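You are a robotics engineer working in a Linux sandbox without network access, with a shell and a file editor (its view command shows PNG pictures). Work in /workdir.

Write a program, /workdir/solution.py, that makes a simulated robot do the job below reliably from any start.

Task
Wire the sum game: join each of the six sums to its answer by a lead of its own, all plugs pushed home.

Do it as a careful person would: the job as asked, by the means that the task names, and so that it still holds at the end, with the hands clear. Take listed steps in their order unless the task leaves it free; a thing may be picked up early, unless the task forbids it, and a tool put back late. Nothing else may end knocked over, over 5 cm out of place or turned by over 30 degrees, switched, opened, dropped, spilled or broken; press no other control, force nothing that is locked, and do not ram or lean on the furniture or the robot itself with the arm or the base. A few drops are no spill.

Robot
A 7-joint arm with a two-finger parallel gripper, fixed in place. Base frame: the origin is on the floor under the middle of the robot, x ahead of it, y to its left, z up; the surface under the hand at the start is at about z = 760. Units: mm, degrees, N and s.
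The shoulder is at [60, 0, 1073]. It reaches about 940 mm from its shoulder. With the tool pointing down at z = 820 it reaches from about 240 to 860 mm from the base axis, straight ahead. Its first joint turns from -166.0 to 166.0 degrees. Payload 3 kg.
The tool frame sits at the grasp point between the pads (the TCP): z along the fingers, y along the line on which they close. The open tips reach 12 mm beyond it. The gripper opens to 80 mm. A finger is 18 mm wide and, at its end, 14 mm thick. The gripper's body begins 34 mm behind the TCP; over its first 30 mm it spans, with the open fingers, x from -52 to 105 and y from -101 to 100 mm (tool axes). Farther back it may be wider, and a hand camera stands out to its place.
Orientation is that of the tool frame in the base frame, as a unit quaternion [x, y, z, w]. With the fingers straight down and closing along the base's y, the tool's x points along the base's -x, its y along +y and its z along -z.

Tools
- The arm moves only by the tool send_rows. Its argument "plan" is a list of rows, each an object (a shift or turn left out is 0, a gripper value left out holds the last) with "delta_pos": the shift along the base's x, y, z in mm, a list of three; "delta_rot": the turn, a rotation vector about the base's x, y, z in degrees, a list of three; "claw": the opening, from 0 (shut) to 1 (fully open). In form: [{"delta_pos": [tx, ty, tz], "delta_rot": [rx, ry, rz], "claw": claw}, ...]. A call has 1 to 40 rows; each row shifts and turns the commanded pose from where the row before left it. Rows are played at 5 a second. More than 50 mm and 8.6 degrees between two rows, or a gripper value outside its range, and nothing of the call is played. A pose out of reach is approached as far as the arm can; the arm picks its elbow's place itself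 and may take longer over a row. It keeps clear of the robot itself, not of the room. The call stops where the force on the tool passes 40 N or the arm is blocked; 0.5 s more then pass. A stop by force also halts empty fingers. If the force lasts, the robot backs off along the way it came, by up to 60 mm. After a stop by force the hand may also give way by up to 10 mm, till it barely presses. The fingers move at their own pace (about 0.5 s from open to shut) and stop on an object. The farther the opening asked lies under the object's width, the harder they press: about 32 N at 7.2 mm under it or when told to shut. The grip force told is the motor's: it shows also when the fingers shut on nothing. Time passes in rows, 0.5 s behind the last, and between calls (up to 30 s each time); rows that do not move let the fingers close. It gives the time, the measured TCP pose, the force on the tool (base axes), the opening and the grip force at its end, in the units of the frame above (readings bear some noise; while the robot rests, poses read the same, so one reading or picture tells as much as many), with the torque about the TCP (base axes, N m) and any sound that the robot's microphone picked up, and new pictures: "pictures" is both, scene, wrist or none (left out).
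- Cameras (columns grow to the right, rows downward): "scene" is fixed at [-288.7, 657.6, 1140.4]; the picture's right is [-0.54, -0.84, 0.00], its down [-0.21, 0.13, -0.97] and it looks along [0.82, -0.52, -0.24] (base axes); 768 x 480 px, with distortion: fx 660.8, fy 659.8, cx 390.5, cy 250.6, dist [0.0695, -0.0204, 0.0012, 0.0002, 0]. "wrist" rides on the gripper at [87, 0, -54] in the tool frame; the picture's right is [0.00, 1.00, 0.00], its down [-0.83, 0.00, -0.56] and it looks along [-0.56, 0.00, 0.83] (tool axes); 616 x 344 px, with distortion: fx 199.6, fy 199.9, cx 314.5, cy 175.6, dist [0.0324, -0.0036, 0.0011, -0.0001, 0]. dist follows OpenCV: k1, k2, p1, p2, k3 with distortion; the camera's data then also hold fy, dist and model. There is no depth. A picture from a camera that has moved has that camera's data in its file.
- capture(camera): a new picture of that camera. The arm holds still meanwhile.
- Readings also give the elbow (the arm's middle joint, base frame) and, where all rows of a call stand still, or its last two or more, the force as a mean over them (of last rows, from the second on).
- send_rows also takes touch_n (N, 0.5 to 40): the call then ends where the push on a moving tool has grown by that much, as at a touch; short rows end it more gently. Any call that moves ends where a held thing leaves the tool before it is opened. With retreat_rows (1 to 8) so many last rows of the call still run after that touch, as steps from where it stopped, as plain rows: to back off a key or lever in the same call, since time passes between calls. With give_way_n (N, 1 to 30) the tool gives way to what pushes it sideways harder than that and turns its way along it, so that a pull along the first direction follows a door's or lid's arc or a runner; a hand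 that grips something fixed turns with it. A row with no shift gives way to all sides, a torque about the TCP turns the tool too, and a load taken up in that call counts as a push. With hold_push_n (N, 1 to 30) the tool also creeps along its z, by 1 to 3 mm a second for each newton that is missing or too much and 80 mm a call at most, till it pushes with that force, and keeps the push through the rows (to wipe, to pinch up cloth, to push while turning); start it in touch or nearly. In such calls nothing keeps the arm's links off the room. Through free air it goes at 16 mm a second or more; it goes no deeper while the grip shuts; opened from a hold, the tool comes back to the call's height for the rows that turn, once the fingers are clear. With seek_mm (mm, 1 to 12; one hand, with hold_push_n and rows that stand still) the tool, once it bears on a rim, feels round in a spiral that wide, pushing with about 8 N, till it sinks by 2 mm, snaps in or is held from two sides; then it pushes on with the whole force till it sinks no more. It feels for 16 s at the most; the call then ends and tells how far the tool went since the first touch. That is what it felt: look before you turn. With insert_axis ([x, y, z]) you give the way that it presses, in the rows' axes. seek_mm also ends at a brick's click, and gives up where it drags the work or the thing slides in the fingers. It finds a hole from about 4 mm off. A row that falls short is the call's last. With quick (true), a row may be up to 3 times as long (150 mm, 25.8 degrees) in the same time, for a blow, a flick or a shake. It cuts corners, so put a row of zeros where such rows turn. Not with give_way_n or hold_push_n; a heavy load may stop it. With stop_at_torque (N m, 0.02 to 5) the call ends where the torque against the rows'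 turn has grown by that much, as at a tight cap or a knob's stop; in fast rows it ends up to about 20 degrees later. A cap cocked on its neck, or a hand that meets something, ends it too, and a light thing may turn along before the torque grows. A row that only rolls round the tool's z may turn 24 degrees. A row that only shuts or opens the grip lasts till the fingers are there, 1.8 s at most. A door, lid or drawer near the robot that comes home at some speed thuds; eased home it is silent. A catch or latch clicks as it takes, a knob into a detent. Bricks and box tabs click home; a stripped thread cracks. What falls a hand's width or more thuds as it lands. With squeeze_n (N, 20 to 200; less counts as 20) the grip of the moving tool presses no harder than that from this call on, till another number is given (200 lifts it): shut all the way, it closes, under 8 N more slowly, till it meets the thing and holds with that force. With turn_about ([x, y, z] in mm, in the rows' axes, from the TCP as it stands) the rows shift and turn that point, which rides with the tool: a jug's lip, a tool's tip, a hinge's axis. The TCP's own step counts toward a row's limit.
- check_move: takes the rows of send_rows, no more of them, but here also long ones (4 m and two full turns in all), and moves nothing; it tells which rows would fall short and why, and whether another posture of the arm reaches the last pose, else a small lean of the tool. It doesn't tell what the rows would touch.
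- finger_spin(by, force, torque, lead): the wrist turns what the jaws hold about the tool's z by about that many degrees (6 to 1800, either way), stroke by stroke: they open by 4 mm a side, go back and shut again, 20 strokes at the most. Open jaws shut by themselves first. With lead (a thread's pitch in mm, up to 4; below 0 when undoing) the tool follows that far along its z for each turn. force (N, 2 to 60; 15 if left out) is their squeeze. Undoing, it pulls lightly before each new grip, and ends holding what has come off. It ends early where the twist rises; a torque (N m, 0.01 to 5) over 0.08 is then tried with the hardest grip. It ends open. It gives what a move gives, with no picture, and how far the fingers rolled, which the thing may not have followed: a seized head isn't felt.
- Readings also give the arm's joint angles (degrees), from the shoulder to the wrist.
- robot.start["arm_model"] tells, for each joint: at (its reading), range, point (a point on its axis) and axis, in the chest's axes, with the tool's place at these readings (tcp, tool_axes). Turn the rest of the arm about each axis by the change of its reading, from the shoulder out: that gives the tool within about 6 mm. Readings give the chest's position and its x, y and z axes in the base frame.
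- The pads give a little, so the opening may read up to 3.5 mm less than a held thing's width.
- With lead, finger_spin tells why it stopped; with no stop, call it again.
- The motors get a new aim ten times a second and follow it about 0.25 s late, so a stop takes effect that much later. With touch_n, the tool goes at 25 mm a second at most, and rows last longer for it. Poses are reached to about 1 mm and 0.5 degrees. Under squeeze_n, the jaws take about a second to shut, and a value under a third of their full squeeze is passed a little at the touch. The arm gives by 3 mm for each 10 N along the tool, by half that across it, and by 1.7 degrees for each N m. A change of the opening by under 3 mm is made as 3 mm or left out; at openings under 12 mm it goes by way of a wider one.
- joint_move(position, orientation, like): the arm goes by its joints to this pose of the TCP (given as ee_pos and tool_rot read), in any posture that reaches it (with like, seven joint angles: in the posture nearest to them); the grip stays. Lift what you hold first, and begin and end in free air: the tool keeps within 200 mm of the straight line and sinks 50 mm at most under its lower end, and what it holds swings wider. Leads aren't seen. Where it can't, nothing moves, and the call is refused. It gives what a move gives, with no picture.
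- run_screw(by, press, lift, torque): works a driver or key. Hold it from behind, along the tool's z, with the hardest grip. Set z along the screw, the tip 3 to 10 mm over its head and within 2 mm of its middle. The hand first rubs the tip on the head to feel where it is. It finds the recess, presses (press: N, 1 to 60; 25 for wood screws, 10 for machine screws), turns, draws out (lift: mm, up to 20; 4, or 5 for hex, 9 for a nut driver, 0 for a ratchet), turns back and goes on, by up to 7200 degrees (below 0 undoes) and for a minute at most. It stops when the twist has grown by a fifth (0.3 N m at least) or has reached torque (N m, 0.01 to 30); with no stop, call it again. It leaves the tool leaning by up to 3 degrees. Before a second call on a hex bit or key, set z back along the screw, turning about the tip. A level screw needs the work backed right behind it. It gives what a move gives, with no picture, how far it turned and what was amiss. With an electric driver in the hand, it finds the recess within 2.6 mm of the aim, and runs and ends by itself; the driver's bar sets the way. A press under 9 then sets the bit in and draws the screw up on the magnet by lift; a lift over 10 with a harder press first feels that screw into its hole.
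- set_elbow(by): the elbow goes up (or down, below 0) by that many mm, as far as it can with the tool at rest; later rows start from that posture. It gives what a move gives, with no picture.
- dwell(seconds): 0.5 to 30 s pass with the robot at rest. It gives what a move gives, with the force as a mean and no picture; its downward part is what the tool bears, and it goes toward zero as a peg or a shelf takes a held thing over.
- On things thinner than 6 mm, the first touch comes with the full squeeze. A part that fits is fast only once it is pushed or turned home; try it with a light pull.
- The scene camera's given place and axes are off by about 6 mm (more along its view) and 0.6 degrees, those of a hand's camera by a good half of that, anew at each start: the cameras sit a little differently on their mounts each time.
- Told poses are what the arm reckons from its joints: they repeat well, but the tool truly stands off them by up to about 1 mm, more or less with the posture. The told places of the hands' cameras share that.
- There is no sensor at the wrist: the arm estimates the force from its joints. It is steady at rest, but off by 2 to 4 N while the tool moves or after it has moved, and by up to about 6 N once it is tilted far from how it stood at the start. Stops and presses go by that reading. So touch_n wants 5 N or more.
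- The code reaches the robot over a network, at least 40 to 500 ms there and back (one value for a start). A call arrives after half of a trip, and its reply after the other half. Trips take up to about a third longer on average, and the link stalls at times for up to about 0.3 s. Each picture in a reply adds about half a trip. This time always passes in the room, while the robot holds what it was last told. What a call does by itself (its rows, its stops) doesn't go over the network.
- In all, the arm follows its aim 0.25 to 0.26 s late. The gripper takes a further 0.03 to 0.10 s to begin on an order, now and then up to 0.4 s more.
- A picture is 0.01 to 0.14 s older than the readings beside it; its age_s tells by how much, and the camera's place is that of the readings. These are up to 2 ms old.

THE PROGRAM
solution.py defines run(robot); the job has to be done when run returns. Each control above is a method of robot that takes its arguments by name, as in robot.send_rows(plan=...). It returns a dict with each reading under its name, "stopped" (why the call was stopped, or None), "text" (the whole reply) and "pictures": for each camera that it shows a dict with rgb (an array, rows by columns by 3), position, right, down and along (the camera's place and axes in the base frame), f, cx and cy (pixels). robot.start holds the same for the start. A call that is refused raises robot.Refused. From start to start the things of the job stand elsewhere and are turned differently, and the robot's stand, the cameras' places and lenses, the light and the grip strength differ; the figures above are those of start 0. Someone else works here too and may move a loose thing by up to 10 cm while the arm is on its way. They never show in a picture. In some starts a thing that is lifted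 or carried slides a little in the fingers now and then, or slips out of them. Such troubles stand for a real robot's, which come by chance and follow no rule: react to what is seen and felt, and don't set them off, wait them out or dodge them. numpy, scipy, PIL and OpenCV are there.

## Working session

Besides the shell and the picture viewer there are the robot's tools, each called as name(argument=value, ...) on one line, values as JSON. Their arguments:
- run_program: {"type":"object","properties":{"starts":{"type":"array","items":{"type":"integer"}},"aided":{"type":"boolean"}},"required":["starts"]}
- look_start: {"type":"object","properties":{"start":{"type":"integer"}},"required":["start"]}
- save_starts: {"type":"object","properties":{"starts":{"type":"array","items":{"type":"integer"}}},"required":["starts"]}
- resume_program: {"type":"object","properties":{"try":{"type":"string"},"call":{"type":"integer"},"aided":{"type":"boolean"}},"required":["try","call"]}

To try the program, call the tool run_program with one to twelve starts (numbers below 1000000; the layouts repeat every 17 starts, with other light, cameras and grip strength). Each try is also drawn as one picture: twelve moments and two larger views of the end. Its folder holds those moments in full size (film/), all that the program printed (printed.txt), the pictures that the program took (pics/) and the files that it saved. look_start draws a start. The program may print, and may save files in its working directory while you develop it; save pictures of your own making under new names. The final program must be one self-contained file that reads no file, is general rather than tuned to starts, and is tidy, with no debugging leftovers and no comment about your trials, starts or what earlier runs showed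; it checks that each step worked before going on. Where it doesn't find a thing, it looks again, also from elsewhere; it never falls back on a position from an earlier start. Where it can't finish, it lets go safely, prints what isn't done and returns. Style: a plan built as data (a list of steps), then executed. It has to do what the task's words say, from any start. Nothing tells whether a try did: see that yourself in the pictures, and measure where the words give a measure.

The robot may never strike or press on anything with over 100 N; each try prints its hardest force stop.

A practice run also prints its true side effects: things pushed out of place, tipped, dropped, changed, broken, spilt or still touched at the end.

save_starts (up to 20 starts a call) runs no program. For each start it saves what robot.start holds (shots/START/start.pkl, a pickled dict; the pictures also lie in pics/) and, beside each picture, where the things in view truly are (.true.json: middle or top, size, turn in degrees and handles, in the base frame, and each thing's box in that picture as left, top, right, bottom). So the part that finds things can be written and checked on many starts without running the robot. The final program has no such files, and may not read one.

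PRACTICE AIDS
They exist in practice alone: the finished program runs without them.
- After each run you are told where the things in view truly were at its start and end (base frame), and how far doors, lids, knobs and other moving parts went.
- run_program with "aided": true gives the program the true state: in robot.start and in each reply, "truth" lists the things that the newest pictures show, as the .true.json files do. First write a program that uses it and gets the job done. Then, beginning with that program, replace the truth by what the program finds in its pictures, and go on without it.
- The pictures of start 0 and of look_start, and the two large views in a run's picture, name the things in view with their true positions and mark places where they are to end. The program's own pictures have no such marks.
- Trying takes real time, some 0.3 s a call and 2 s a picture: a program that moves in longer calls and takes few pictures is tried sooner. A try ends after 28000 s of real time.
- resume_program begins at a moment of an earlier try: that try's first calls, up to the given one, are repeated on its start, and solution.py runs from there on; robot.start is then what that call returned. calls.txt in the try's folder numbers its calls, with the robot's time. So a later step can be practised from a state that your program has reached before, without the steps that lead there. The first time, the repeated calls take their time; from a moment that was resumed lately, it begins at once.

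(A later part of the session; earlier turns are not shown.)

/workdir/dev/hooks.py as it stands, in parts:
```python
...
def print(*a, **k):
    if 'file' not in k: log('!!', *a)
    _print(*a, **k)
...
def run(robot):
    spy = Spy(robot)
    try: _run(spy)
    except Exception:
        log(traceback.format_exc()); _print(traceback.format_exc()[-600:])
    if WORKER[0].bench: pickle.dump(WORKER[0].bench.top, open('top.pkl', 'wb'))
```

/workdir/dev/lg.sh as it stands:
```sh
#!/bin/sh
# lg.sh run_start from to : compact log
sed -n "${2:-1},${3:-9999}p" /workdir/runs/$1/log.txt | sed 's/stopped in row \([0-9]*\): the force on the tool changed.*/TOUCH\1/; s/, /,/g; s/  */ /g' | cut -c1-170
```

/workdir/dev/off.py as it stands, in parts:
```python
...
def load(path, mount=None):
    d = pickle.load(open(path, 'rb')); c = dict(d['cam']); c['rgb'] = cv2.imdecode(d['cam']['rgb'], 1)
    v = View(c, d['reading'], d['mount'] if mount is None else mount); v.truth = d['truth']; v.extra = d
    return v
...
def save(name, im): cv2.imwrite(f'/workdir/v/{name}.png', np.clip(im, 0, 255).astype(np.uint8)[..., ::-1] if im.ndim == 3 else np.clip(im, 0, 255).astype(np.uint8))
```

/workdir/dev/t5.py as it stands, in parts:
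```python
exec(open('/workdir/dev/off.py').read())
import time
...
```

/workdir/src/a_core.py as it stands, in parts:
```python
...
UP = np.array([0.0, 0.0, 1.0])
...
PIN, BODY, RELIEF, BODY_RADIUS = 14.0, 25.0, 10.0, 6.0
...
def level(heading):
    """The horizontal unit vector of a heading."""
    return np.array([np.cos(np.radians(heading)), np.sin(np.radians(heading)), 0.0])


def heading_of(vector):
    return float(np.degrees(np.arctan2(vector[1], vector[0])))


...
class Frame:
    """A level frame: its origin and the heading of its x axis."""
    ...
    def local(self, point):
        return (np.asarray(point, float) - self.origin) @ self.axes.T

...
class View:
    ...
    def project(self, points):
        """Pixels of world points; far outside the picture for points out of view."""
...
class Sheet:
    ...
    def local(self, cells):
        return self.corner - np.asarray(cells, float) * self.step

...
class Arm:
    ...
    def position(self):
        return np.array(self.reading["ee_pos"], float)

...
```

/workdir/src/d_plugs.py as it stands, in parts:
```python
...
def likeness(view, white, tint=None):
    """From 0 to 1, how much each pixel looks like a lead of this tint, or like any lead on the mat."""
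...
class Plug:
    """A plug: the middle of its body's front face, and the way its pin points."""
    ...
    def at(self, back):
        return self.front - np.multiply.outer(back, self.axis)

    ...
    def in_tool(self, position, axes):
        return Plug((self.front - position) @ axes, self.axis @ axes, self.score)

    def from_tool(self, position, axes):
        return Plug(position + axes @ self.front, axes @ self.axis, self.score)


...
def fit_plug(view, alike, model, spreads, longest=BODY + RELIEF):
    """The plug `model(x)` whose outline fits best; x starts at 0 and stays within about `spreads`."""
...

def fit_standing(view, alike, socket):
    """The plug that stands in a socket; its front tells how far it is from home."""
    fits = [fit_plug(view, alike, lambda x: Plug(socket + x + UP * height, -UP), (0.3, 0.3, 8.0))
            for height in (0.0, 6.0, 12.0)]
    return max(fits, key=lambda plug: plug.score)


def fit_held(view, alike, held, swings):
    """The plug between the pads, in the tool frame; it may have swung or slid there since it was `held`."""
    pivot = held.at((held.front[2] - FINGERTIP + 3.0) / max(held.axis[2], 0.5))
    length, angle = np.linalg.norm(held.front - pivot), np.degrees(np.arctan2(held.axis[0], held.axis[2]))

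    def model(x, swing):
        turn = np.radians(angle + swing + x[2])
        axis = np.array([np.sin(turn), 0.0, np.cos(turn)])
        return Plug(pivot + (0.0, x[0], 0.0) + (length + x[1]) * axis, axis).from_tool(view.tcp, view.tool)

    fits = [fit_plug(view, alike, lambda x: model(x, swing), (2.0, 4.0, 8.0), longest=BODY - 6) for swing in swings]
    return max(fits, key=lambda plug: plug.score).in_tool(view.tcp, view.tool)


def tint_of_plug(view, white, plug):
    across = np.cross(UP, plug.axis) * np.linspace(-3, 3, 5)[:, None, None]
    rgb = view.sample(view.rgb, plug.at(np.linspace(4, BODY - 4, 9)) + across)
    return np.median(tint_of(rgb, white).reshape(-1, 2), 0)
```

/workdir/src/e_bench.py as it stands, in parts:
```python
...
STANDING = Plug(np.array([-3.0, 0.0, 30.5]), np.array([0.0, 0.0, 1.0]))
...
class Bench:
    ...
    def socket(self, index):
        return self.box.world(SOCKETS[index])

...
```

View /workdir/runs/012_start0/film.png

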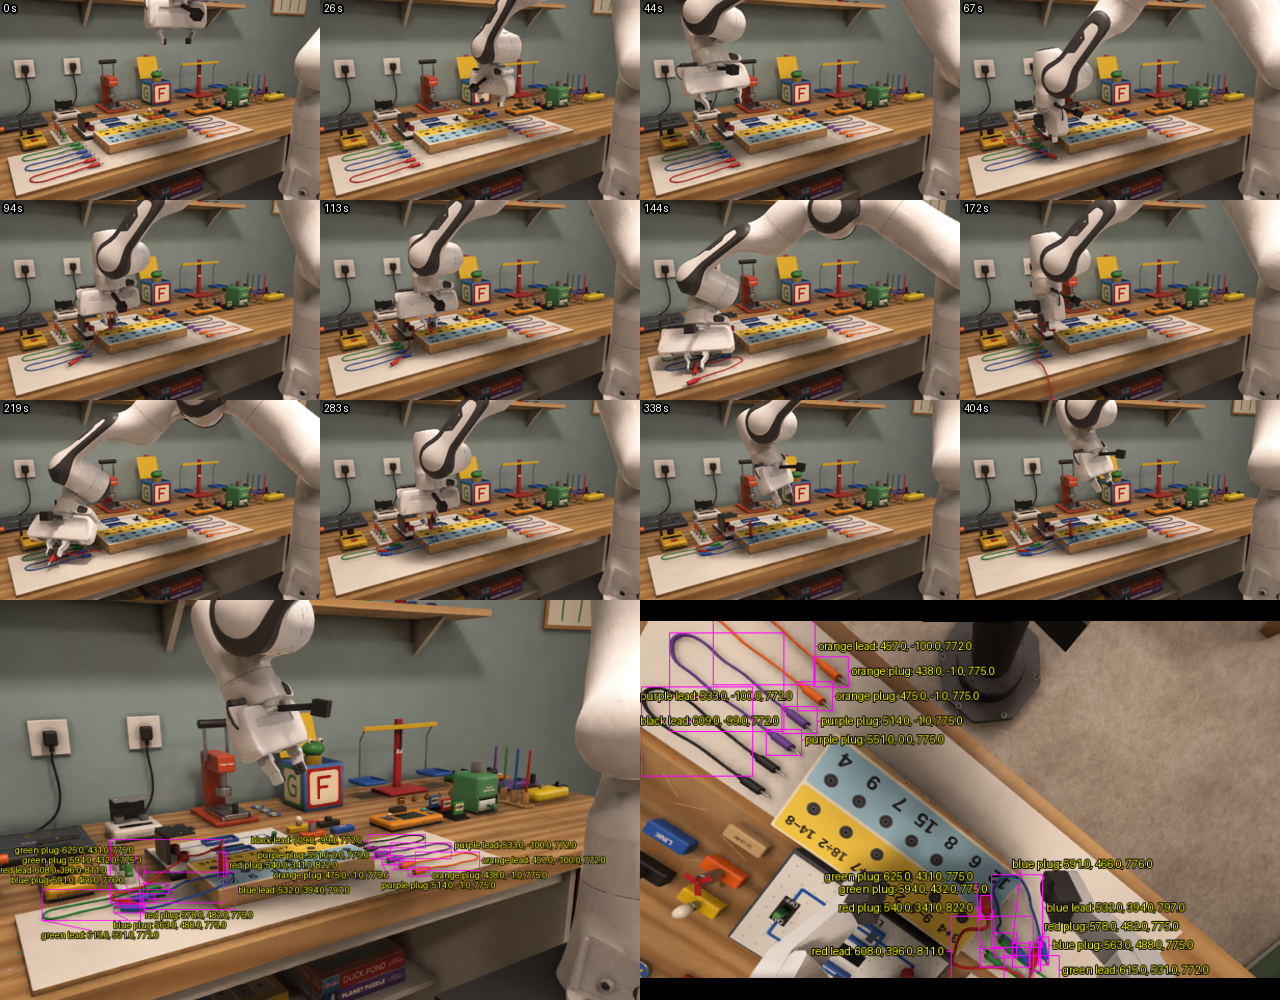

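```bash
cd /workdir; grep -E "pic v|fit_held|felt|fit_stand|!!|^==" runs/012_start0/log.txt | sed -n '20,62p' | cut -c1-120; cat > dev/crop.py <<'EOF'
# crop.py out run cols scale box(x0,y0,x1,y1) n...
exec(open('/workdir/dev/off.py').read())
out,cols,sc=sys.argv[1],int(sys.argv[2]),float(sys.argv[3]); x0,y0,x1,y1=map(int,sys.argv[4].split(','))
T=[]; run=None
for a in sys.argv[5:]:
    if '_' in a: run=a; continue
    v=load(f'/workdir/runs/{run}/v{int(a):03d}.pkl'); t=cv2.resize(v.rgb[y0:y1,x0:x1],None,fx=sc,fy=sc,interpolation=cv2.INTER_CUBIC if sc>1 else cv2.INTER_AREA)
    cv2.putText(t,f"{run[9:]}:{a} {v.extra.get('tag','')}",(3,14),0,0.45,(255,255,255),1); T.append(t)
while len(T)%cols: T.append(T[0]*0)
save(out,np.vstack([np.hstack(T[i:i+cols]) for i in range(0,len(T),cols)]))
EOF
python3 dev/crop.py a 4 3.5 270,180,360,300 012_start0 11 12 13 14 18 19 20 26
```

```text
== insert [Lead3[ 0.9 -0. ], 6] #51
   #54 pic v013 red plug in tool [-4.6 -0.3 20.6] tilt 3
  > fit_held Held([-12.9  -0.1  36.6] a-19.7 s0.93)
  > felt Held([-6.7 -0.  31.3] a-9.5 s0.00)
   #85 pic v014 red plug in tool [-0.  -0.1 19.2] tilt 29
  > fit_standing Plug([-22.1 126.4] z9.5 h180 s0.93)
!! the first plug for 2*6=12: the pin did not go in
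== put_down [Lead3[ 0.9 -0. ], 6] #86
== pick [Lead3[ 0.9 -0. ]] #90
   #93 pic v015
   #96 pic v016
== stand_up [Lead3[ 0.9 -0. ], 6] #101
   #104 pic v017 red plug in tool [ 5.6 -0.5 18.3] tilt 65
  > fit_held Held([12.3  1.  26.8] a42.8 s0.95)
   #111 pic v018 red plug in tool [-3.2 -0.8 21.8] tilt 2
  > fit_held Held([-10.    0.5  38.1] a-13.5 s0.95)
== lay_out [Lead3[ 0.9 -0. ], 6] #111
== insert [Lead3[ 0.9 -0. ], 6] #114
   #117 pic v019 red plug in tool [-2.5 -0.2 22.8] tilt 6
  > fit_held Held([-16.5  -0.3  46.3] a-19.9 s0.94)
  > felt Held([-5.6 -0.1 36.1] a-5.4 s0.00)
   #126 pic v020 red plug in tool [ 0.4 -0.8 20.6] tilt 25
  > fit_standing Plug([-22.  126.5] z12.1 h180 s0.92)
!! the first plug for 2*6=12: the pin did not go in
== put_down [Lead3[ 0.9 -0. ], 6] #127
== pick [Lead3[ 0.9 -0. ]] #131
   #134 pic v021
   #137 pic v022
== stand_up [Lead3[ 0.9 -0. ], 6] #142
   #145 pic v023 red plug in tool [ 7.7 -0.6 17.9] tilt 67
  > fit_held Held([15.1  0.9 24.7] a50.3 s0.95)
   #152 pic v024 red plug in tool [-1.  -0.7 20.7] tilt 8
  > fit_held Held([ 4.6  0.4 28.8] a21.1 s0.90)
== lay_out [Lead3[ 0.9 -0. ], 6] #152
== insert [Lead3[ 0.9 -0. ], 6] #155
   #158 pic v025 red plug in tool [-1.6 -0.1 21.5] tilt 8
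  > fit_held Held([-17.9  -0.3  45.6] a-22.2 s0.93)
  > felt Held([-6.9 -0.1 35.5] a-8.3 s0.00)
   #167 pic v026 red plug in tool [-2.1 -0.5 21.7] tilt 0
  > fit_standing Plug([-22.1 125.8] z2.4 h180 s0.93)
== press [Lead3[ 0.9 -0. ], 6] #168
   #176 pic v027
  > fit_standing Plug([-22.  125.9] z2.2 h180 s0.86)
```

View /workdir/v/a.png

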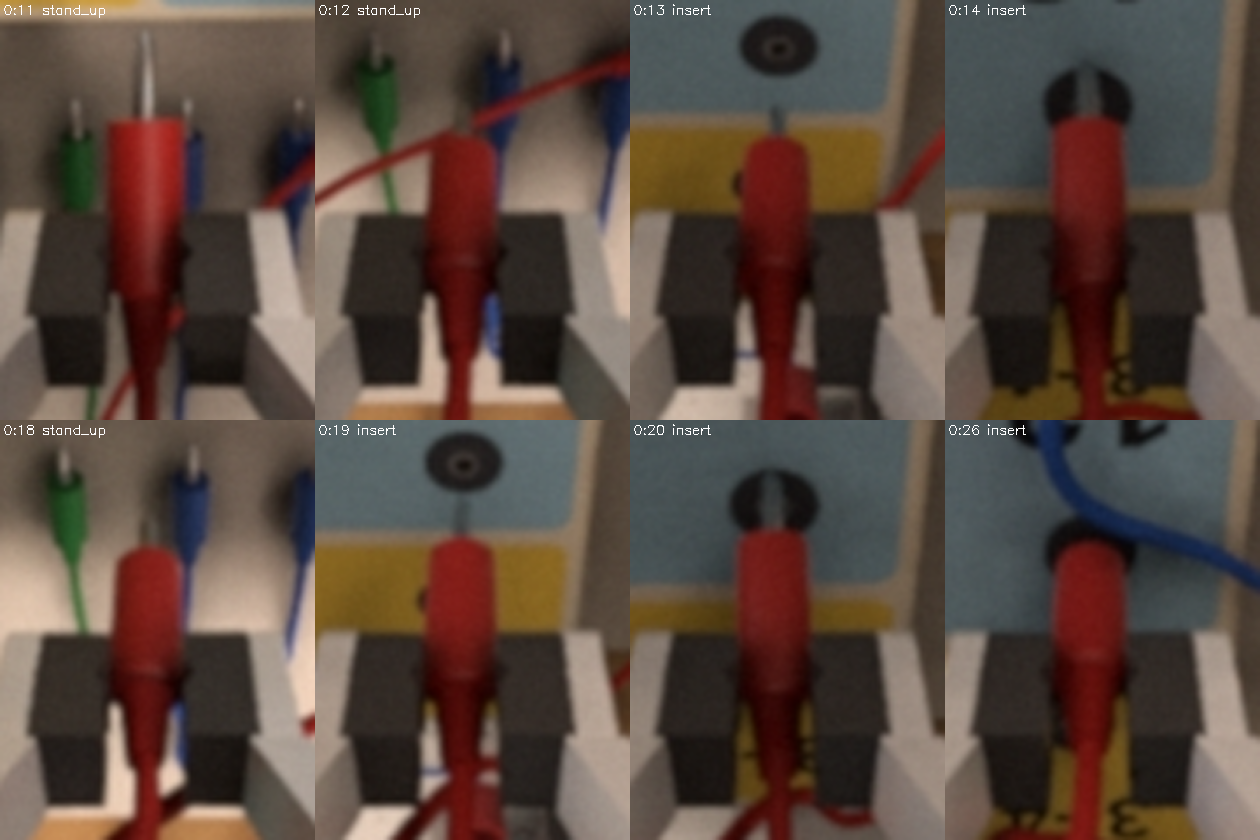

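```bash
cd /workdir; python3 dev/crop.py a 2 1 0,0,616,344 012_start0 15 17 21 23 27 28; dev/lg.sh 012_start0 | grep -A9 "== press" | cut -c1-120
```

```text
== press [Lead3[ 0.9 -0. ],6] #168
 #169 t302 n4 p[539.1,341.3,850.6] F[-0.6,-0.8,-2.0] w17.5 q[-2,35,36] 
 #170 t304 n2 p[539.1,341.3,850.5] F[-0.7,-0.7,-1.9] w9.6 q[-2,35,36] sq20 
 #171 t307 n15 p[540.8,341.4,847.0] F[-2.0,-0.6,3.4] w9.6 q[-2,34,36] to30 TOUCH14
 #172 t308 n1 p[539.5,341.2,849.1] F[-1.1,-1.3,-0.8] w9.6 q[-2,35,36] 
 #173 t309 n2 p[539.6,341.3,849.0] F[-0.9,-1.3,-1.2] w17.5 q[-2,36,36] 
 #174 t310 n4 p[537.7,341.2,891.1] F[-0.2,-0.5,-1.0] w17.5 q[-1,40,36] 
 #176 pic v027
 > fit_standing Plug([-22. 125.9] z2.2 h180 s0.86)
!! the first plug for 2*6=12: the plug is not home
```

View /workdir/v/a.png

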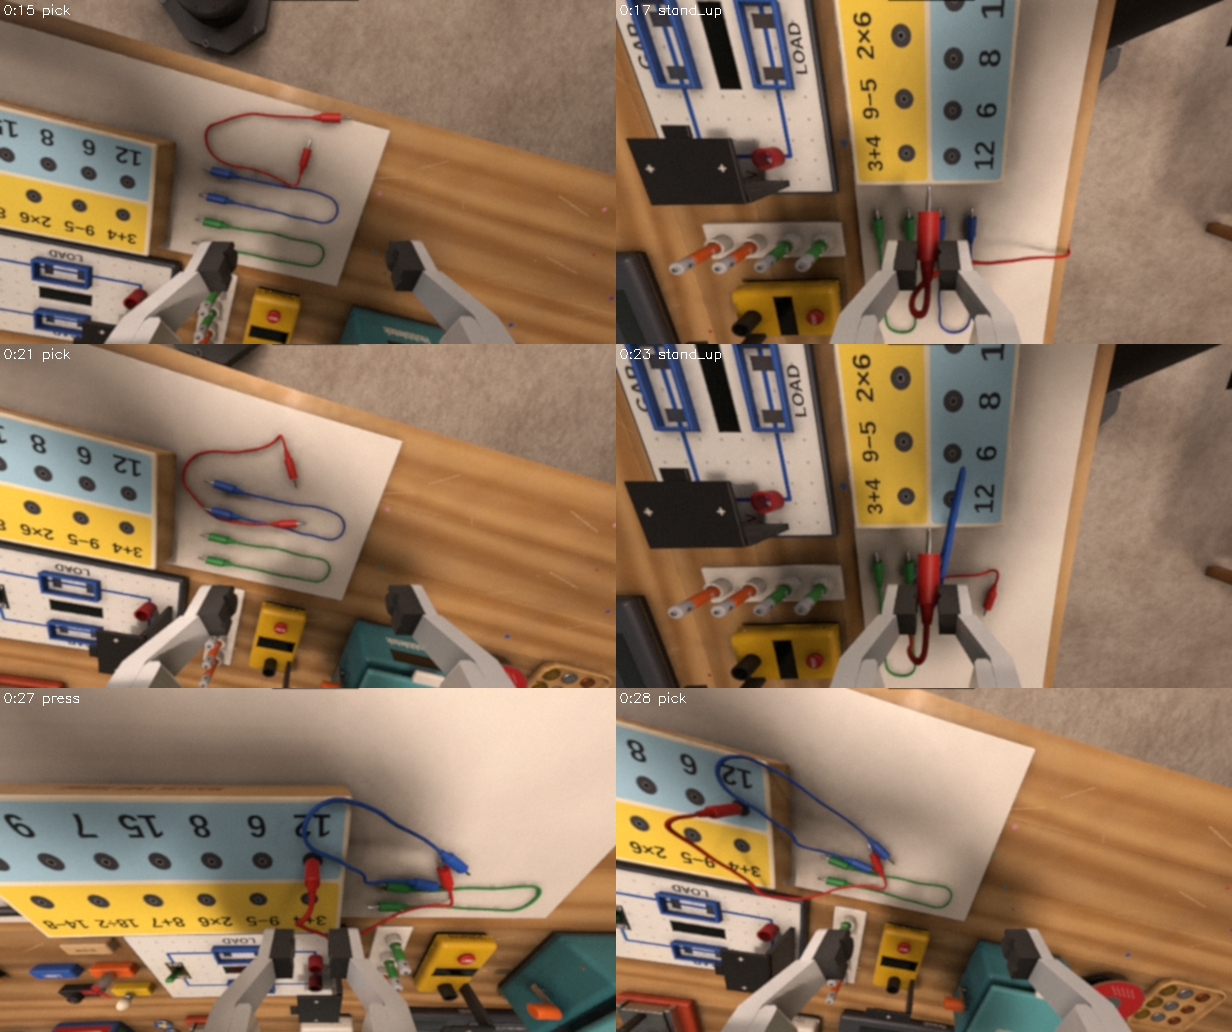

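```bash
cd /workdir; dev/lg.sh 012_start0 | grep -B9 -A2 "pic v026" | cut -c1-120; python3 - <<'EOF'
exec(open('/workdir/dev/off.py').read())
for n in (26,27,28,30):
    v=load(f'runs/012_start0/v{n:03d}.pkl'); print(n,v.tcp,[(t['centre'],t.get('tilt'),t.get('foot_top_z')) for t in v.truth if t['name']=='red plug'], v.extra['state']['box'])
print(v.extra['mount'])
EOF
grep -n "PRESS" -B3 -A2 runs/006_start0/printed.txt | cut -c1-150; grep -n "SEEK" -A2 runs/006_start0/printed.txt | cut -c1-130 | tail -n 8
```

```text
 #159 t286 n2 p[536.1,334.6,861.5] F[0.3,0.4,-0.4] w10.6 q[-2,36,36] 
 #160 t289 n15 p[536.3,334.9,850.5] F[0.5,-0.2,1.2] w10.6 q[-2,34,36] to7 TOUCH11
 > felt Held([-6.9 -0.1 35.5] a-8.3 s0.00)
 #161 t290 n1 p[536.1,334.8,855.3] F[-0.3,-0.3,-1.5] w10.6 q[-2,35,36] 
 > next_probe [-2.4 -0.2]
 #162 t291 n2 p[538.4,341.3,858.3] F[-1.9,-1.0,-0.9] w10.6 q[3,46,31] 
 #163 t292 n1 p[540.0,341.2,858.1] F[-2.7,-0.3,-2.1] w10.6 q[3,46,31] 
 #164 t294 n10 p[540.5,341.2,848.0] F[-2.0,-0.9,1.4] w10.6 q[3,45,31] to9 
 #165 t297 n9 p[540.9,341.4,841.8] F[-1.1,-1.1,12.7] w10.6 q[3,44,31] to16 
 #167 pic v026 red plug in tool [-2.1 -0.5 21.7] tilt 0
 > fit_standing Plug([-22.1 125.8] z2.4 h180 s0.93)
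 #168 t301 n2 p[540.9,341.4,842.0] F[-0.6,0.8,0.7] w17.5 q[3,44,31] 
26 [540.9 341.4 841.8] [([578.0, 482.0, 775.0], 89, [767.0, 783.0]), ([540.0, 341.0, 820.0], 0, [796.0, 845.0])] (array([561.85, 215.42, 804.91]), np.float64(0.3861319790096468))
27 [537.9 340.9 891.2] [([578.0, 482.0, 775.0], 89, [767.0, 783.0]), ([540.0, 341.0, 822.0], 1, [797.0, 847.0])] (array([561.85, 215.42, 804.91]), np.float64(0.3861319790096468))
28 [533.  545.5 958.1] [([578.0, 482.0, 775.0], 89, [767.0, 783.0]), ([540.0, 341.0, 822.0], 1, [797.0, 847.0])] (array([561.85, 215.42, 804.91]), np.float64(0.3861319790096468))
30 [618.7 215.5 979.1] [([578.0, 482.0, 775.0], 89, [767.0, 783.0]), ([540.0, 341.0, 822.0], 1, [797.0, 847.0])] (array([561.39, 215.12, 804.91]), np.float64(0.09474268850459107))
[ 3.48 -3.46 -3.42 -0.2   0.01  0.3 ]
```

```bash
cd /workdir; python3 - <<'EOF'
exec(open('/workdir/dev/off.py').read())
box=Frame(np.array([561.7,215.4,805]),0)
for n in range(11,28):
    v=load(f'runs/012_start0/v{n:03d}.pkl'); print(n,v.extra['tag'],[(box.local(t['centre']).round().tolist(),t['centre'][2]) for t in v.truth if t['name']=='red plug'])
EOF
python3 - <<'EOF'
import cv2,glob,numpy as np
fs=sorted(glob.glob('/workdir/runs/012_start0/film/*'))
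T=[cv2.resize(cv2.imread(f)[200:480,0:420],None,fx=1.5,fy=1.5) for f in (fs[4],fs[5],fs[7],fs[9])]
cv2.imwrite('/workdir/v/a.png',np.vstack([np.hstack(T[:2]),np.hstack(T[2:])])); print(fs[4],fs[5],fs[7],fs[9])
EOF
```

```text
11 stand_up [([0.0, 153.0], 900.0), ([-70.0, 202.0], 778.0)]
12 stand_up [([-1.0, 162.0], 861.0), ([-67.0, 196.0], 777.0)]
13 insert [([-22.0, 126.0], 846.0), ([-77.0, 269.0], 776.0)]
14 insert [([-21.0, 127.0], 827.0), ([-85.0, 262.0], 776.0)]
15 pick [([-102.0, 321.0], 775.0), ([-157.0, 341.0], 775.0)]
16 pick [([-102.0, 321.0], 775.0), ([-157.0, 341.0], 775.0)]
17 stand_up [([0.0, 152.0], 900.0), ([-202.0, 271.0], 721.0)]
18 stand_up [([-1.0, 162.0], 861.0), ([-204.0, 246.0], 705.0)]
19 insert [([-24.0, 126.0], 845.0), ([-31.0, 302.0], 775.0)]
20 insert [([-20.0, 126.0], 828.0), ([-31.0, 301.0], 775.0)]
21 pick [([-93.0, 295.0], 776.0), ([-22.0, 308.0], 775.0)]
22 pick [([-93.0, 295.0], 776.0), ([-22.0, 308.0], 775.0)]
23 stand_up [([-75.0, 260.0], 776.0), ([0.0, 151.0], 901.0)]
24 stand_up [([-74.0, 259.0], 776.0), ([-1.0, 161.0], 862.0)]
25 insert [([16.0, 267.0], 775.0), ([-25.0, 126.0], 846.0)]
26 insert [([16.0, 267.0], 775.0), ([-22.0, 126.0], 820.0)]
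27 press [([16.0, 267.0], 775.0), ([-22.0, 126.0], 822.0)]
/workdir/runs/012_start0/film/04_94s.png /workdir/runs/012_start0/film/05_113s.png /workdir/runs/012_start0/film/07_172s.png /workdir/runs/012_start0/film/09_283s.png
```

View /workdir/v/a.png

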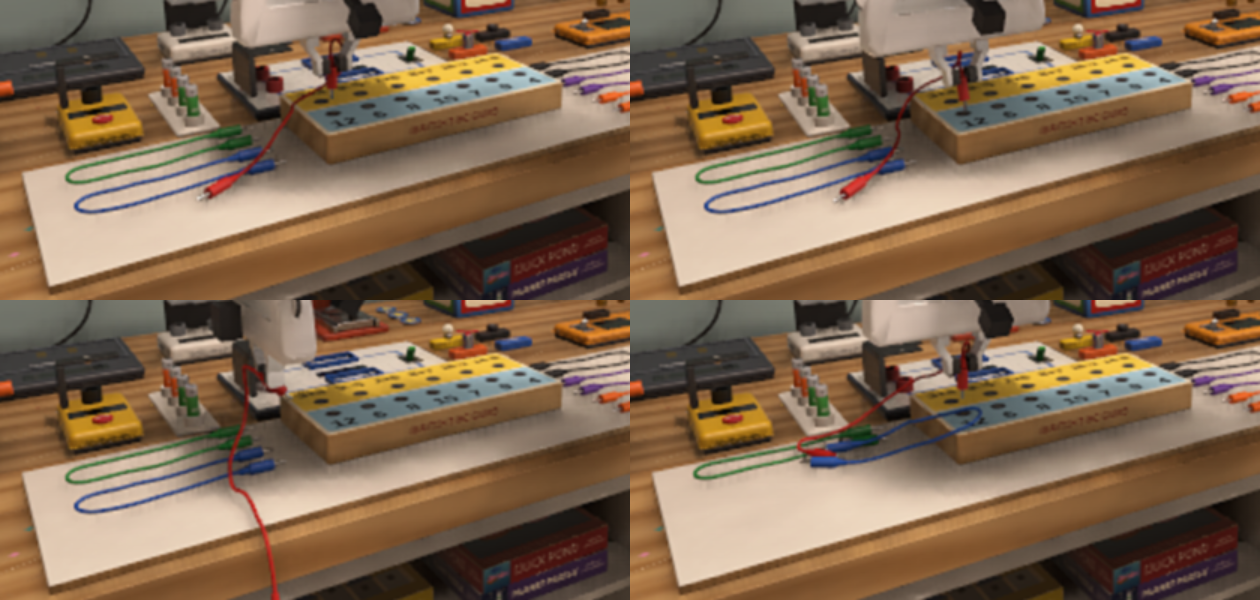

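```bash
cd /workdir; python3 - <<'EOF'
s=open('src/d_plugs.py').read()
a,b=s.index('def fit_standing('),s.index('def tint_of_plug(')
s=s[:a]+'''def fit_standing(view, alike, socket):
    """The plug that stands in a socket."""
    fits = [fit_plug(view, alike, lambda x: Plug(socket + x + UP * height, -UP), (0.3, 0.3, 8.0))
            for height in (0.0, 8.0)]
    return max(fits, key=lambda plug: plug.score)


def fit_held(view, alike, held):
    """The plug between the pads, taken to have slid along its axis since it was `held` there (tool frame)."""
    def model(x, slide):
        return Plug(held.at(x[1] + slide) + (0.0, x[0], 0.0), held.axis).from_tool(view.tcp, view.tool)

    fits = [fit_plug(view, alike, lambda x: model(x, slide), (2.0, 4.0), longest=BODY - 6) for slide in (-5, 0, 5)]
    return max(fits, key=lambda plug: plug.score).in_tool(view.tcp, view.tool)


def fit_rim(view, front):
    """The middle of an upright plug's front at a known height, from the edge of its rim towards the camera."""
    spokes = np.array([level(heading_of(view.position - front) + angle) for angle in range(-80, 81, 8)])
    steps = np.linspace(-3.5, 3.5, 29)
    for _ in range(5):
        points = front + BODY_RADIUS * spokes
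        rim = view.project(points)
        tangents = view.project(points + 0.1 * np.cross(UP, spokes)) - rim
        normals = tangents[:, ::-1] * (1, -1) / np.linalg.norm(tangents, axis=1, keepdims=True)
        normals *= np.sign(np.sum(normals * (view.project(points + spokes) - rim), 1, keepdims=True))
        pixels = (rim[:, None] + normals[:, None] * steps[:, None]).astype(np.float32)
        colours = cv2.remap(view.rgb.astype(np.float32), pixels[..., 0], pixels[..., 1], cv2.INTER_CUBIC)
        outside = colours[:, -5:].mean(1, keepdims=True)
        contrast = colours[:, :5].mean(1, keepdims=True) - outside
        inside = np.sum((colours - outside) * contrast, -1) / (np.sum(contrast ** 2, -1) + 1)
        offsets = (np.clip(inside, -0.1, 1.1).mean(1) - 0.5) * np.ptp(steps)
        weights = np.clip(np.linalg.norm(contrast[:, 0], axis=1) / 40, 0, 1)
        slopes = np.stack([np.sum((view.project(points + way) - rim) * normals, 1) for way in np.eye(3)[:2]], 1)
        fit = least_squares(lambda x: weights * (slopes @ x - offsets), (0, 0), loss="soft_l1", f_scale=0.3)
        front = front + np.append(fit.x, 0.0)
    return front


'''+s[b:]
open('src/d_plugs.py','w').write(s)
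EOF
cat > dev/t6.py <<'EOF'
exec(open('/workdir/dev/off.py').read())
for n,z in ((12,31.1),(13,31.1),(18,32.3),(19,33.3),(24,31.2),(25,31.6)):
    v=load(f'runs/012_start0/v{n:03d}.pkl'); st=v.extra['state']; al=likeness(v,st['white'],st['leads'][st['lead']][0])
    h=fit_held(v,al,STANDING); w=h.from_tool(v.tcp,v.tool); ray=w.front-v.position; f=v.position+ray*(v.tcp[2]-z-v.position[2])/ray[2]
    r=fit_rim(v,f); r2=fit_rim(v,f+[1,1,0]); print(n,h.front,round(h.score,2),(f-v.tcp)@v.tool,(r-v.tcp)@v.tool,(r2-v.tcp)@v.tool)
EOF
python3 dev/t6.py
```

```text
12 [-3.    0.   32.04] 0.88 [-1.95  0.03 31.09] [-2.44 -0.57 31.09] [-2.53 -0.75 31.09]
13 [-3.    0.11 28.4 ] 0.93 [-6.08  0.05 31.1 ] [-4.27  0.27 31.1 ] [-4.28  0.29 31.1 ]
18 [-3.    0.73 32.27] 0.94 [-3.03  0.73 32.3 ] [-3.16  0.75 32.3 ] [-3.17  0.74 32.3 ]
19 [-3.   -0.08 34.04] 0.91 [-2.2  -0.06 33.3 ] [-2.2   0.02 33.3 ] [-2.21  0.03 33.3 ]
24 [-3.    0.45 34.07] 0.91 [ 0.06  0.51 31.2 ] [-0.8   0.43 31.2 ] [-1.   -0.59 31.2 ]
25 [-3.   -0.01 32.15] 0.91 [-2.42  0.   31.61] [-1.8   0.26 31.61] [-1.8   0.27 31.61]
```

```bash
cd /workdir && wc -l src/*.py dev/* 2>/dev/null | tail -40 && cat src/a_core.py
```

```text
  309 src/a_core.py
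  155 src/b_box.py
   58 src/c_read.py
  192 src/d_plugs.py
  138 src/e_bench.py
  325 src/f_work.py
   48 src/g_run.py
    5 dev/build.sh
   42 dev/cal0.py
   10 dev/crop.py
   25 dev/e1.py
   18 dev/e10.py
   26 dev/e2.py
   34 dev/e3.py
   13 dev/e4.py
   15 dev/e5.py
   30 dev/e6.py
   34 dev/e7.py
   34 dev/e8.py
   35 dev/e9.py
    2 dev/first2.py
   76 dev/hooks.py
    3 dev/lg.sh
   82 dev/lib0.py
   20 dev/off.py
   31 dev/sweep.py
   16 dev/t1.py
   25 dev/t2.py
   19 dev/t3.py
    8 dev/t4.py
   18 dev/t5.py
    5 dev/t6.py
   12 dev/t_spot.py
   12 dev/tile.py
   16 dev/vis.py
 1891 total
"""Wire the sum game: read the sums, then join each one to its answer by a lead.

A plug lies flat but has to go in upright. It is taken by its rear with the hand
leaning, stood up in the fingers by stroking its pin along an end wall of the box,
felt into its socket and pressed home on its shoulder. Units: mm, degrees, N.
"""
import itertools
import operator
import re
from dataclasses import dataclass, field

import cv2
import numpy as np
from scipy import ndimage
from scipy.optimize import least_squares
from scipy.spatial import ConvexHull
from scipy.spatial.transform import Rotation

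UP = np.array([0.0, 0.0, 1.0])
TABLE_Z = 760.0

# The box, in its own frame: x towards the sums, y along the rows to the left.
BOX_HALF = np.array([74.0, 153.0])
BOX_HEIGHT = 35.5
SUMS, ANSWERS = range(6), range(6, 13)
SOCKETS = np.array([(22.0, 49.0 * (2.5 - i)) for i in range(6)]
                   + [(-22.0, 42.0 * (3 - i)) for i in range(7)])
LABELS = SOCKETS + [(31.0 if i in SUMS else -31.0, 0.0) for i in range(13)]
DISC_RADIUS = 8.0
MAT_HALF = np.array([124.0, 415.0])

# A lead: pin, body and strain relief of each plug, and the cord between them.
PIN, BODY, RELIEF, BODY_RADIUS = 14.0, 25.0, 10.0, 6.0
CORD = 330.0

# The hand, in the tool frame.
FINGERTIP, PAD_HALF = 12.0, 9.0
WRIST_BACK, WRIST_REACH = 210.0, 782.0
SHOULDER = np.array([60.0, 0.0, 1073.0])
FULL_OPENING = 80.0


class Trouble(Exception):
    """A step did not work out; it may be tried again."""


def unit(vector):
    vector = np.asarray(vector, float)
    return vector / np.linalg.norm(vector)


def level(heading):
    """The horizontal unit vector of a heading."""
    return np.array([np.cos(np.radians(heading)), np.sin(np.radians(heading)), 0.0])


def heading_of(vector):
    return float(np.degrees(np.arctan2(vector[1], vector[0])))


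def wrap(angle):
    return (angle + 180.0) % 360.0 - 180.0


def tool_axes(heading, tilt):
    """Tool axes with the camera towards a heading; a positive tilt lifts the camera side."""
    ahead, sin, cos = level(heading), np.sin(np.radians(tilt)), np.cos(np.radians(tilt))
    x, z = ahead * cos + UP * sin, ahead * sin - UP * cos
    return np.column_stack([x, np.cross(z, x), z])


@dataclass
class Pose:
    """A place of the TCP, with the heading of the camera side and the hand's tilt."""
    position: np.ndarray
    heading: float
    tilt: float = 0.0

    @property
    def axes(self):
        return tool_axes(self.heading, self.tilt)

    @property
    def wrist(self):
        return self.position - WRIST_BACK * self.axes[:, 2]

    @property
    def roll(self):
        """About what the last joint reads in this pose."""
        return wrap(heading_of(self.wrist - SHOULDER) + 225.0 - self.heading) - 45.0

    @property
    def unwound_heading(self):
        """The heading, counted in such a way that turning to it stays within the last joint's range."""
        return heading_of(self.wrist - SHOULDER) + 180.0 - self.roll

    @property
    def feasible(self):
        """Within reach and within the last joint's range, and with the wrist not stretched straight."""
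        outward = self.wrist - SHOULDER
        lean = self.tilt * np.cos(np.radians(self.heading - heading_of(outward)))
        return np.linalg.norm(outward) < WRIST_REACH and -195.0 < self.roll < 108.0 and lean < 16.0

    def shifted(self, shift):
        return Pose(self.position + shift, self.heading, self.tilt)


@dataclass
class Frame:
    """A level frame: its origin and the heading of its x axis."""
    origin: np.ndarray
    heading: float

    @property
    def axes(self):
        return np.array([level(self.heading), level(self.heading + 90.0)])

    def world(self, xy, height=0.0):
        return self.origin + np.asarray(xy, float) @ self.axes + height * UP

    def local(self, point):
        return (np.asarray(point, float) - self.origin) @ self.axes.T

    def lifted(self, height):
        return Frame(self.origin + height * UP, self.heading)


def fit_frame(local, world):
    """The level frame that best carries points of its own onto world points."""
    a, b = local - local.mean(0), (world - world.mean(0))[:, :2]
    heading = np.degrees(np.arctan2(np.sum(a[:, 0] * b[:, 1] - a[:, 1] * b[:, 0]), np.sum(a * b)))
    turned = Frame(np.zeros(3), heading)
    return Frame(world.mean(0) - turned.world(local.mean(0)), heading)


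class View:
    """A wrist picture with its camera. `mount` corrects the told camera pose: a shift and a turn."""

    def __init__(self, picture, reading, mount):
        self.picture = picture
        self.rgb = picture["rgb"]
        self.tcp = np.array(reading["ee_pos"], float)
        self.tool = Rotation.from_quat(reading["tool_rot"]).as_matrix()
        self.opening = reading["grip_width"]
        self.remount(mount)

    def remount(self, mount):
        told = np.column_stack([self.picture[axis] for axis in ("right", "down", "along")])
        self.position = np.asarray(self.picture["position"], float) + told @ mount[:3]
        self.axes = told @ Rotation.from_rotvec(np.radians(mount[3:6])).as_matrix()

    def project(self, points):
        """Pixels of world points; far outside the picture for points out of view."""
        x, y, z = np.moveaxis((np.asarray(points, float) - self.position) @ self.axes, -1, 0)
        z = np.maximum(z, 0.3 * np.hypot(x, y) + 1e-6)
        x, y = x / z, y / z
        k1, k2, p1, p2, k3 = self.picture["dist"]
        r2 = x * x + y * y
        bend = np.minimum(r2, 4.0)
        gain = 1 + bend * (k1 + bend * (k2 + bend * k3))
        u = x * gain + 2 * p1 * x * y + p2 * (r2 + 2 * x * x)
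        v = y * gain + p1 * (r2 + 2 * y * y) + 2 * p2 * x * y
        return np.stack([self.picture["cx"] + self.picture["f"] * u,
                         self.picture["cy"] + self.picture["fy"] * v], -1)

    def from_tool(self, points):
        return self.tcp + np.asarray(points, float) @ self.tool.T

    def clear(self):
        """1 where the picture is not covered by the fingers."""
        mask = np.ones(self.rgb.shape[:2], np.float32)
        gap = self.opening / 2
        tip = list(itertools.product((-11, 11), (gap - 1, gap + 17), (-10, 14)))
        root = list(itertools.product((-12, 14), (gap + 8, gap + 36), (-36, -22)))
        for side, part in itertools.product((-1, 1), (tip, tip[::2] + root)):
            corners = self.project(self.from_tool(np.array(part) * (1, side, 1)))
            cv2.fillConvexPoly(mask, cv2.convexHull(corners.astype(np.int32)), 0.0)
        return mask

    def sample(self, image, points):
        """An image's values at a grid of world points; 0 out of view."""
        pixels = self.project(points).astype(np.float32)
        return cv2.remap(image.astype(np.float32), pixels[..., 0], pixels[..., 1], cv2.INTER_LINEAR)


class Sheet:
    """A grid of points on a level frame, laid out like a map: x up, y to the left."""

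    def __init__(self, frame, half, step, centre=(0.0, 0.0)):
        self.frame, self.step = frame, step
        count = np.round(np.asarray(half, float) / step).astype(int)
        self.corner = np.asarray(centre, float) + count * step
        self.shape = tuple(2 * count + 1)
        self.xy = self.local(np.stack(np.indices(self.shape), -1))
        self.points = frame.world(self.xy)

    def local(self, cells):
        return self.corner - np.asarray(cells, float) * self.step

    def cells(self, xy):
        return (self.corner - np.asarray(xy, float)) / self.step


class Arm:
    """Moves the hand through poses and keeps the latest readings."""

    def __init__(self, robot):
        self.robot = robot
        self.reading = robot.start
        self.aim = self.pose
        self.mount = np.zeros(6)

    @property
    def position(self):
        return np.array(self.reading["ee_pos"], float)

    @property
    def axes(self):
        return Rotation.from_quat(self.reading["tool_rot"]).as_matrix()

    @property
    def pose(self):
        x, y, z = self.axes.T
        return Pose(self.position, heading_of(np.cross(UP, y)) + 0.0, float(np.degrees(np.arctan2(x[2], -z[2]))))

    @property
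    def opening(self):
        return self.reading["grip_width"]

    def rows(self, poses, step):
        """Rows that lead through the poses, at most `step` mm each."""
        rows, last, axes = [], self.aim, self.aim.axes
        if Rotation.from_matrix(axes @ self.axes.T).magnitude() > np.radians(2.0):
            axes = self.axes
        for pose in poses:
            shift = pose.position - last.position
            turn, lean = pose.unwound_heading - last.unwound_heading, pose.tilt - last.tilt
            count = int(np.ceil(max(np.linalg.norm(shift) / step, np.hypot(turn, lean) / 8.0, 1e-6)))
            for part in np.arange(1, count + 1) / count:
                following = tool_axes(last.heading + part * turn, last.tilt + part * lean)
                rotation = np.degrees(Rotation.from_matrix(following @ axes.T).as_rotvec())
                rotation *= min(1.0, 8.5 / (np.linalg.norm(rotation) + 1e-9))
                rows.append({"delta_pos": (shift / count).tolist(), "delta_rot": rotation.tolist()})
                axes = Rotation.from_rotvec(np.radians(rotation)).as_matrix() @ axes
            last = pose
        return rows

    def move(self, *poses, step=35.0, opening=None, **options):
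        """Goes through the poses; True if it was not stopped on the way."""
        rows = self.rows(poses, step)
        if opening is not None:
            rows[0]["claw"] = opening / FULL_OPENING
        for first in range(0, len(rows), 40):
            self.reading = self.robot.send_rows(plan=rows[first:first + 40], **options)
            if self.reading["stopped"]:
                self.aim = self.pose
                return False
        self.aim = poses[-1]
        return True

    def go(self, *poses, **options):
        """Goes through the poses in free air."""
        if not self.move(*poses, **options):
            raise Trouble(f"the arm was stopped: {self.reading['stopped']}")
        error = self.position - poses[-1].position
        self.aim = self.aim.shifted(0.5 * error)
        if np.linalg.norm(error) > 6.0:
            self.aim = self.pose
            raise Trouble("the arm fell short of a pose")

    def travel(self, goal, height, **options):
        """Goes to a goal by way of a height; wide turns are made with the hand upright."""
        start = self.aim
        first = start.shifted(UP * max(height - start.position[2], 0.0))
        last = goal.shifted(UP * max(height - goal.position[2], 0.0))
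        poses = [first]
        if abs(goal.unwound_heading - start.unwound_heading) > 60.0:
            way = last.position - first.position
            poses += [Pose(first.position + 0.2 * way, start.heading, min(start.tilt, 10.0)),
                      Pose(first.position + 0.8 * way, goal.heading, min(goal.tilt, 10.0))]
        self.go(*poses, last, goal, **options)

    def lower(self, depth, force, step=1.5):
        """Lowers the hand till it meets a force; True if it did."""
        return not self.move(self.aim.shifted(-UP * depth), step=step, touch_n=force)

    def lift(self, height, **options):
        self.go(self.aim.shifted(UP * height), step=12.0, **options)

    def grip(self, opening, **options):
        self.reading = self.robot.send_rows(plan=[{"claw": opening / FULL_OPENING}, {}], **options)
        if self.reading["stopped"]:
            self.aim = self.pose

    def look(self):
        self.reading = self.robot.dwell(seconds=0.5)
        picture = self.robot.capture(camera="wrist")["pictures"]["wrist"]
        return View(picture, self.reading, self.mount)


def viewpoint(target, heading, distance, tilt=25.0):
    """A pose within reach whose camera looks at a point from a distance, well clear of the fingers."""
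    in_tool = np.array([87.0, 0.0, -54.0]) + distance * unit([-0.42, 0.0, 0.91])
    for lean in np.arange(tilt, -11.0, -5.0):
        pose = Pose(np.asarray(target, float) - tool_axes(heading, lean) @ in_tool, heading, lean)
        if pose.feasible:
            return pose
    outward = pose.wrist - SHOULDER
    return pose.shifted(unit(outward) * min(WRIST_REACH - np.linalg.norm(outward), 0.0))
```

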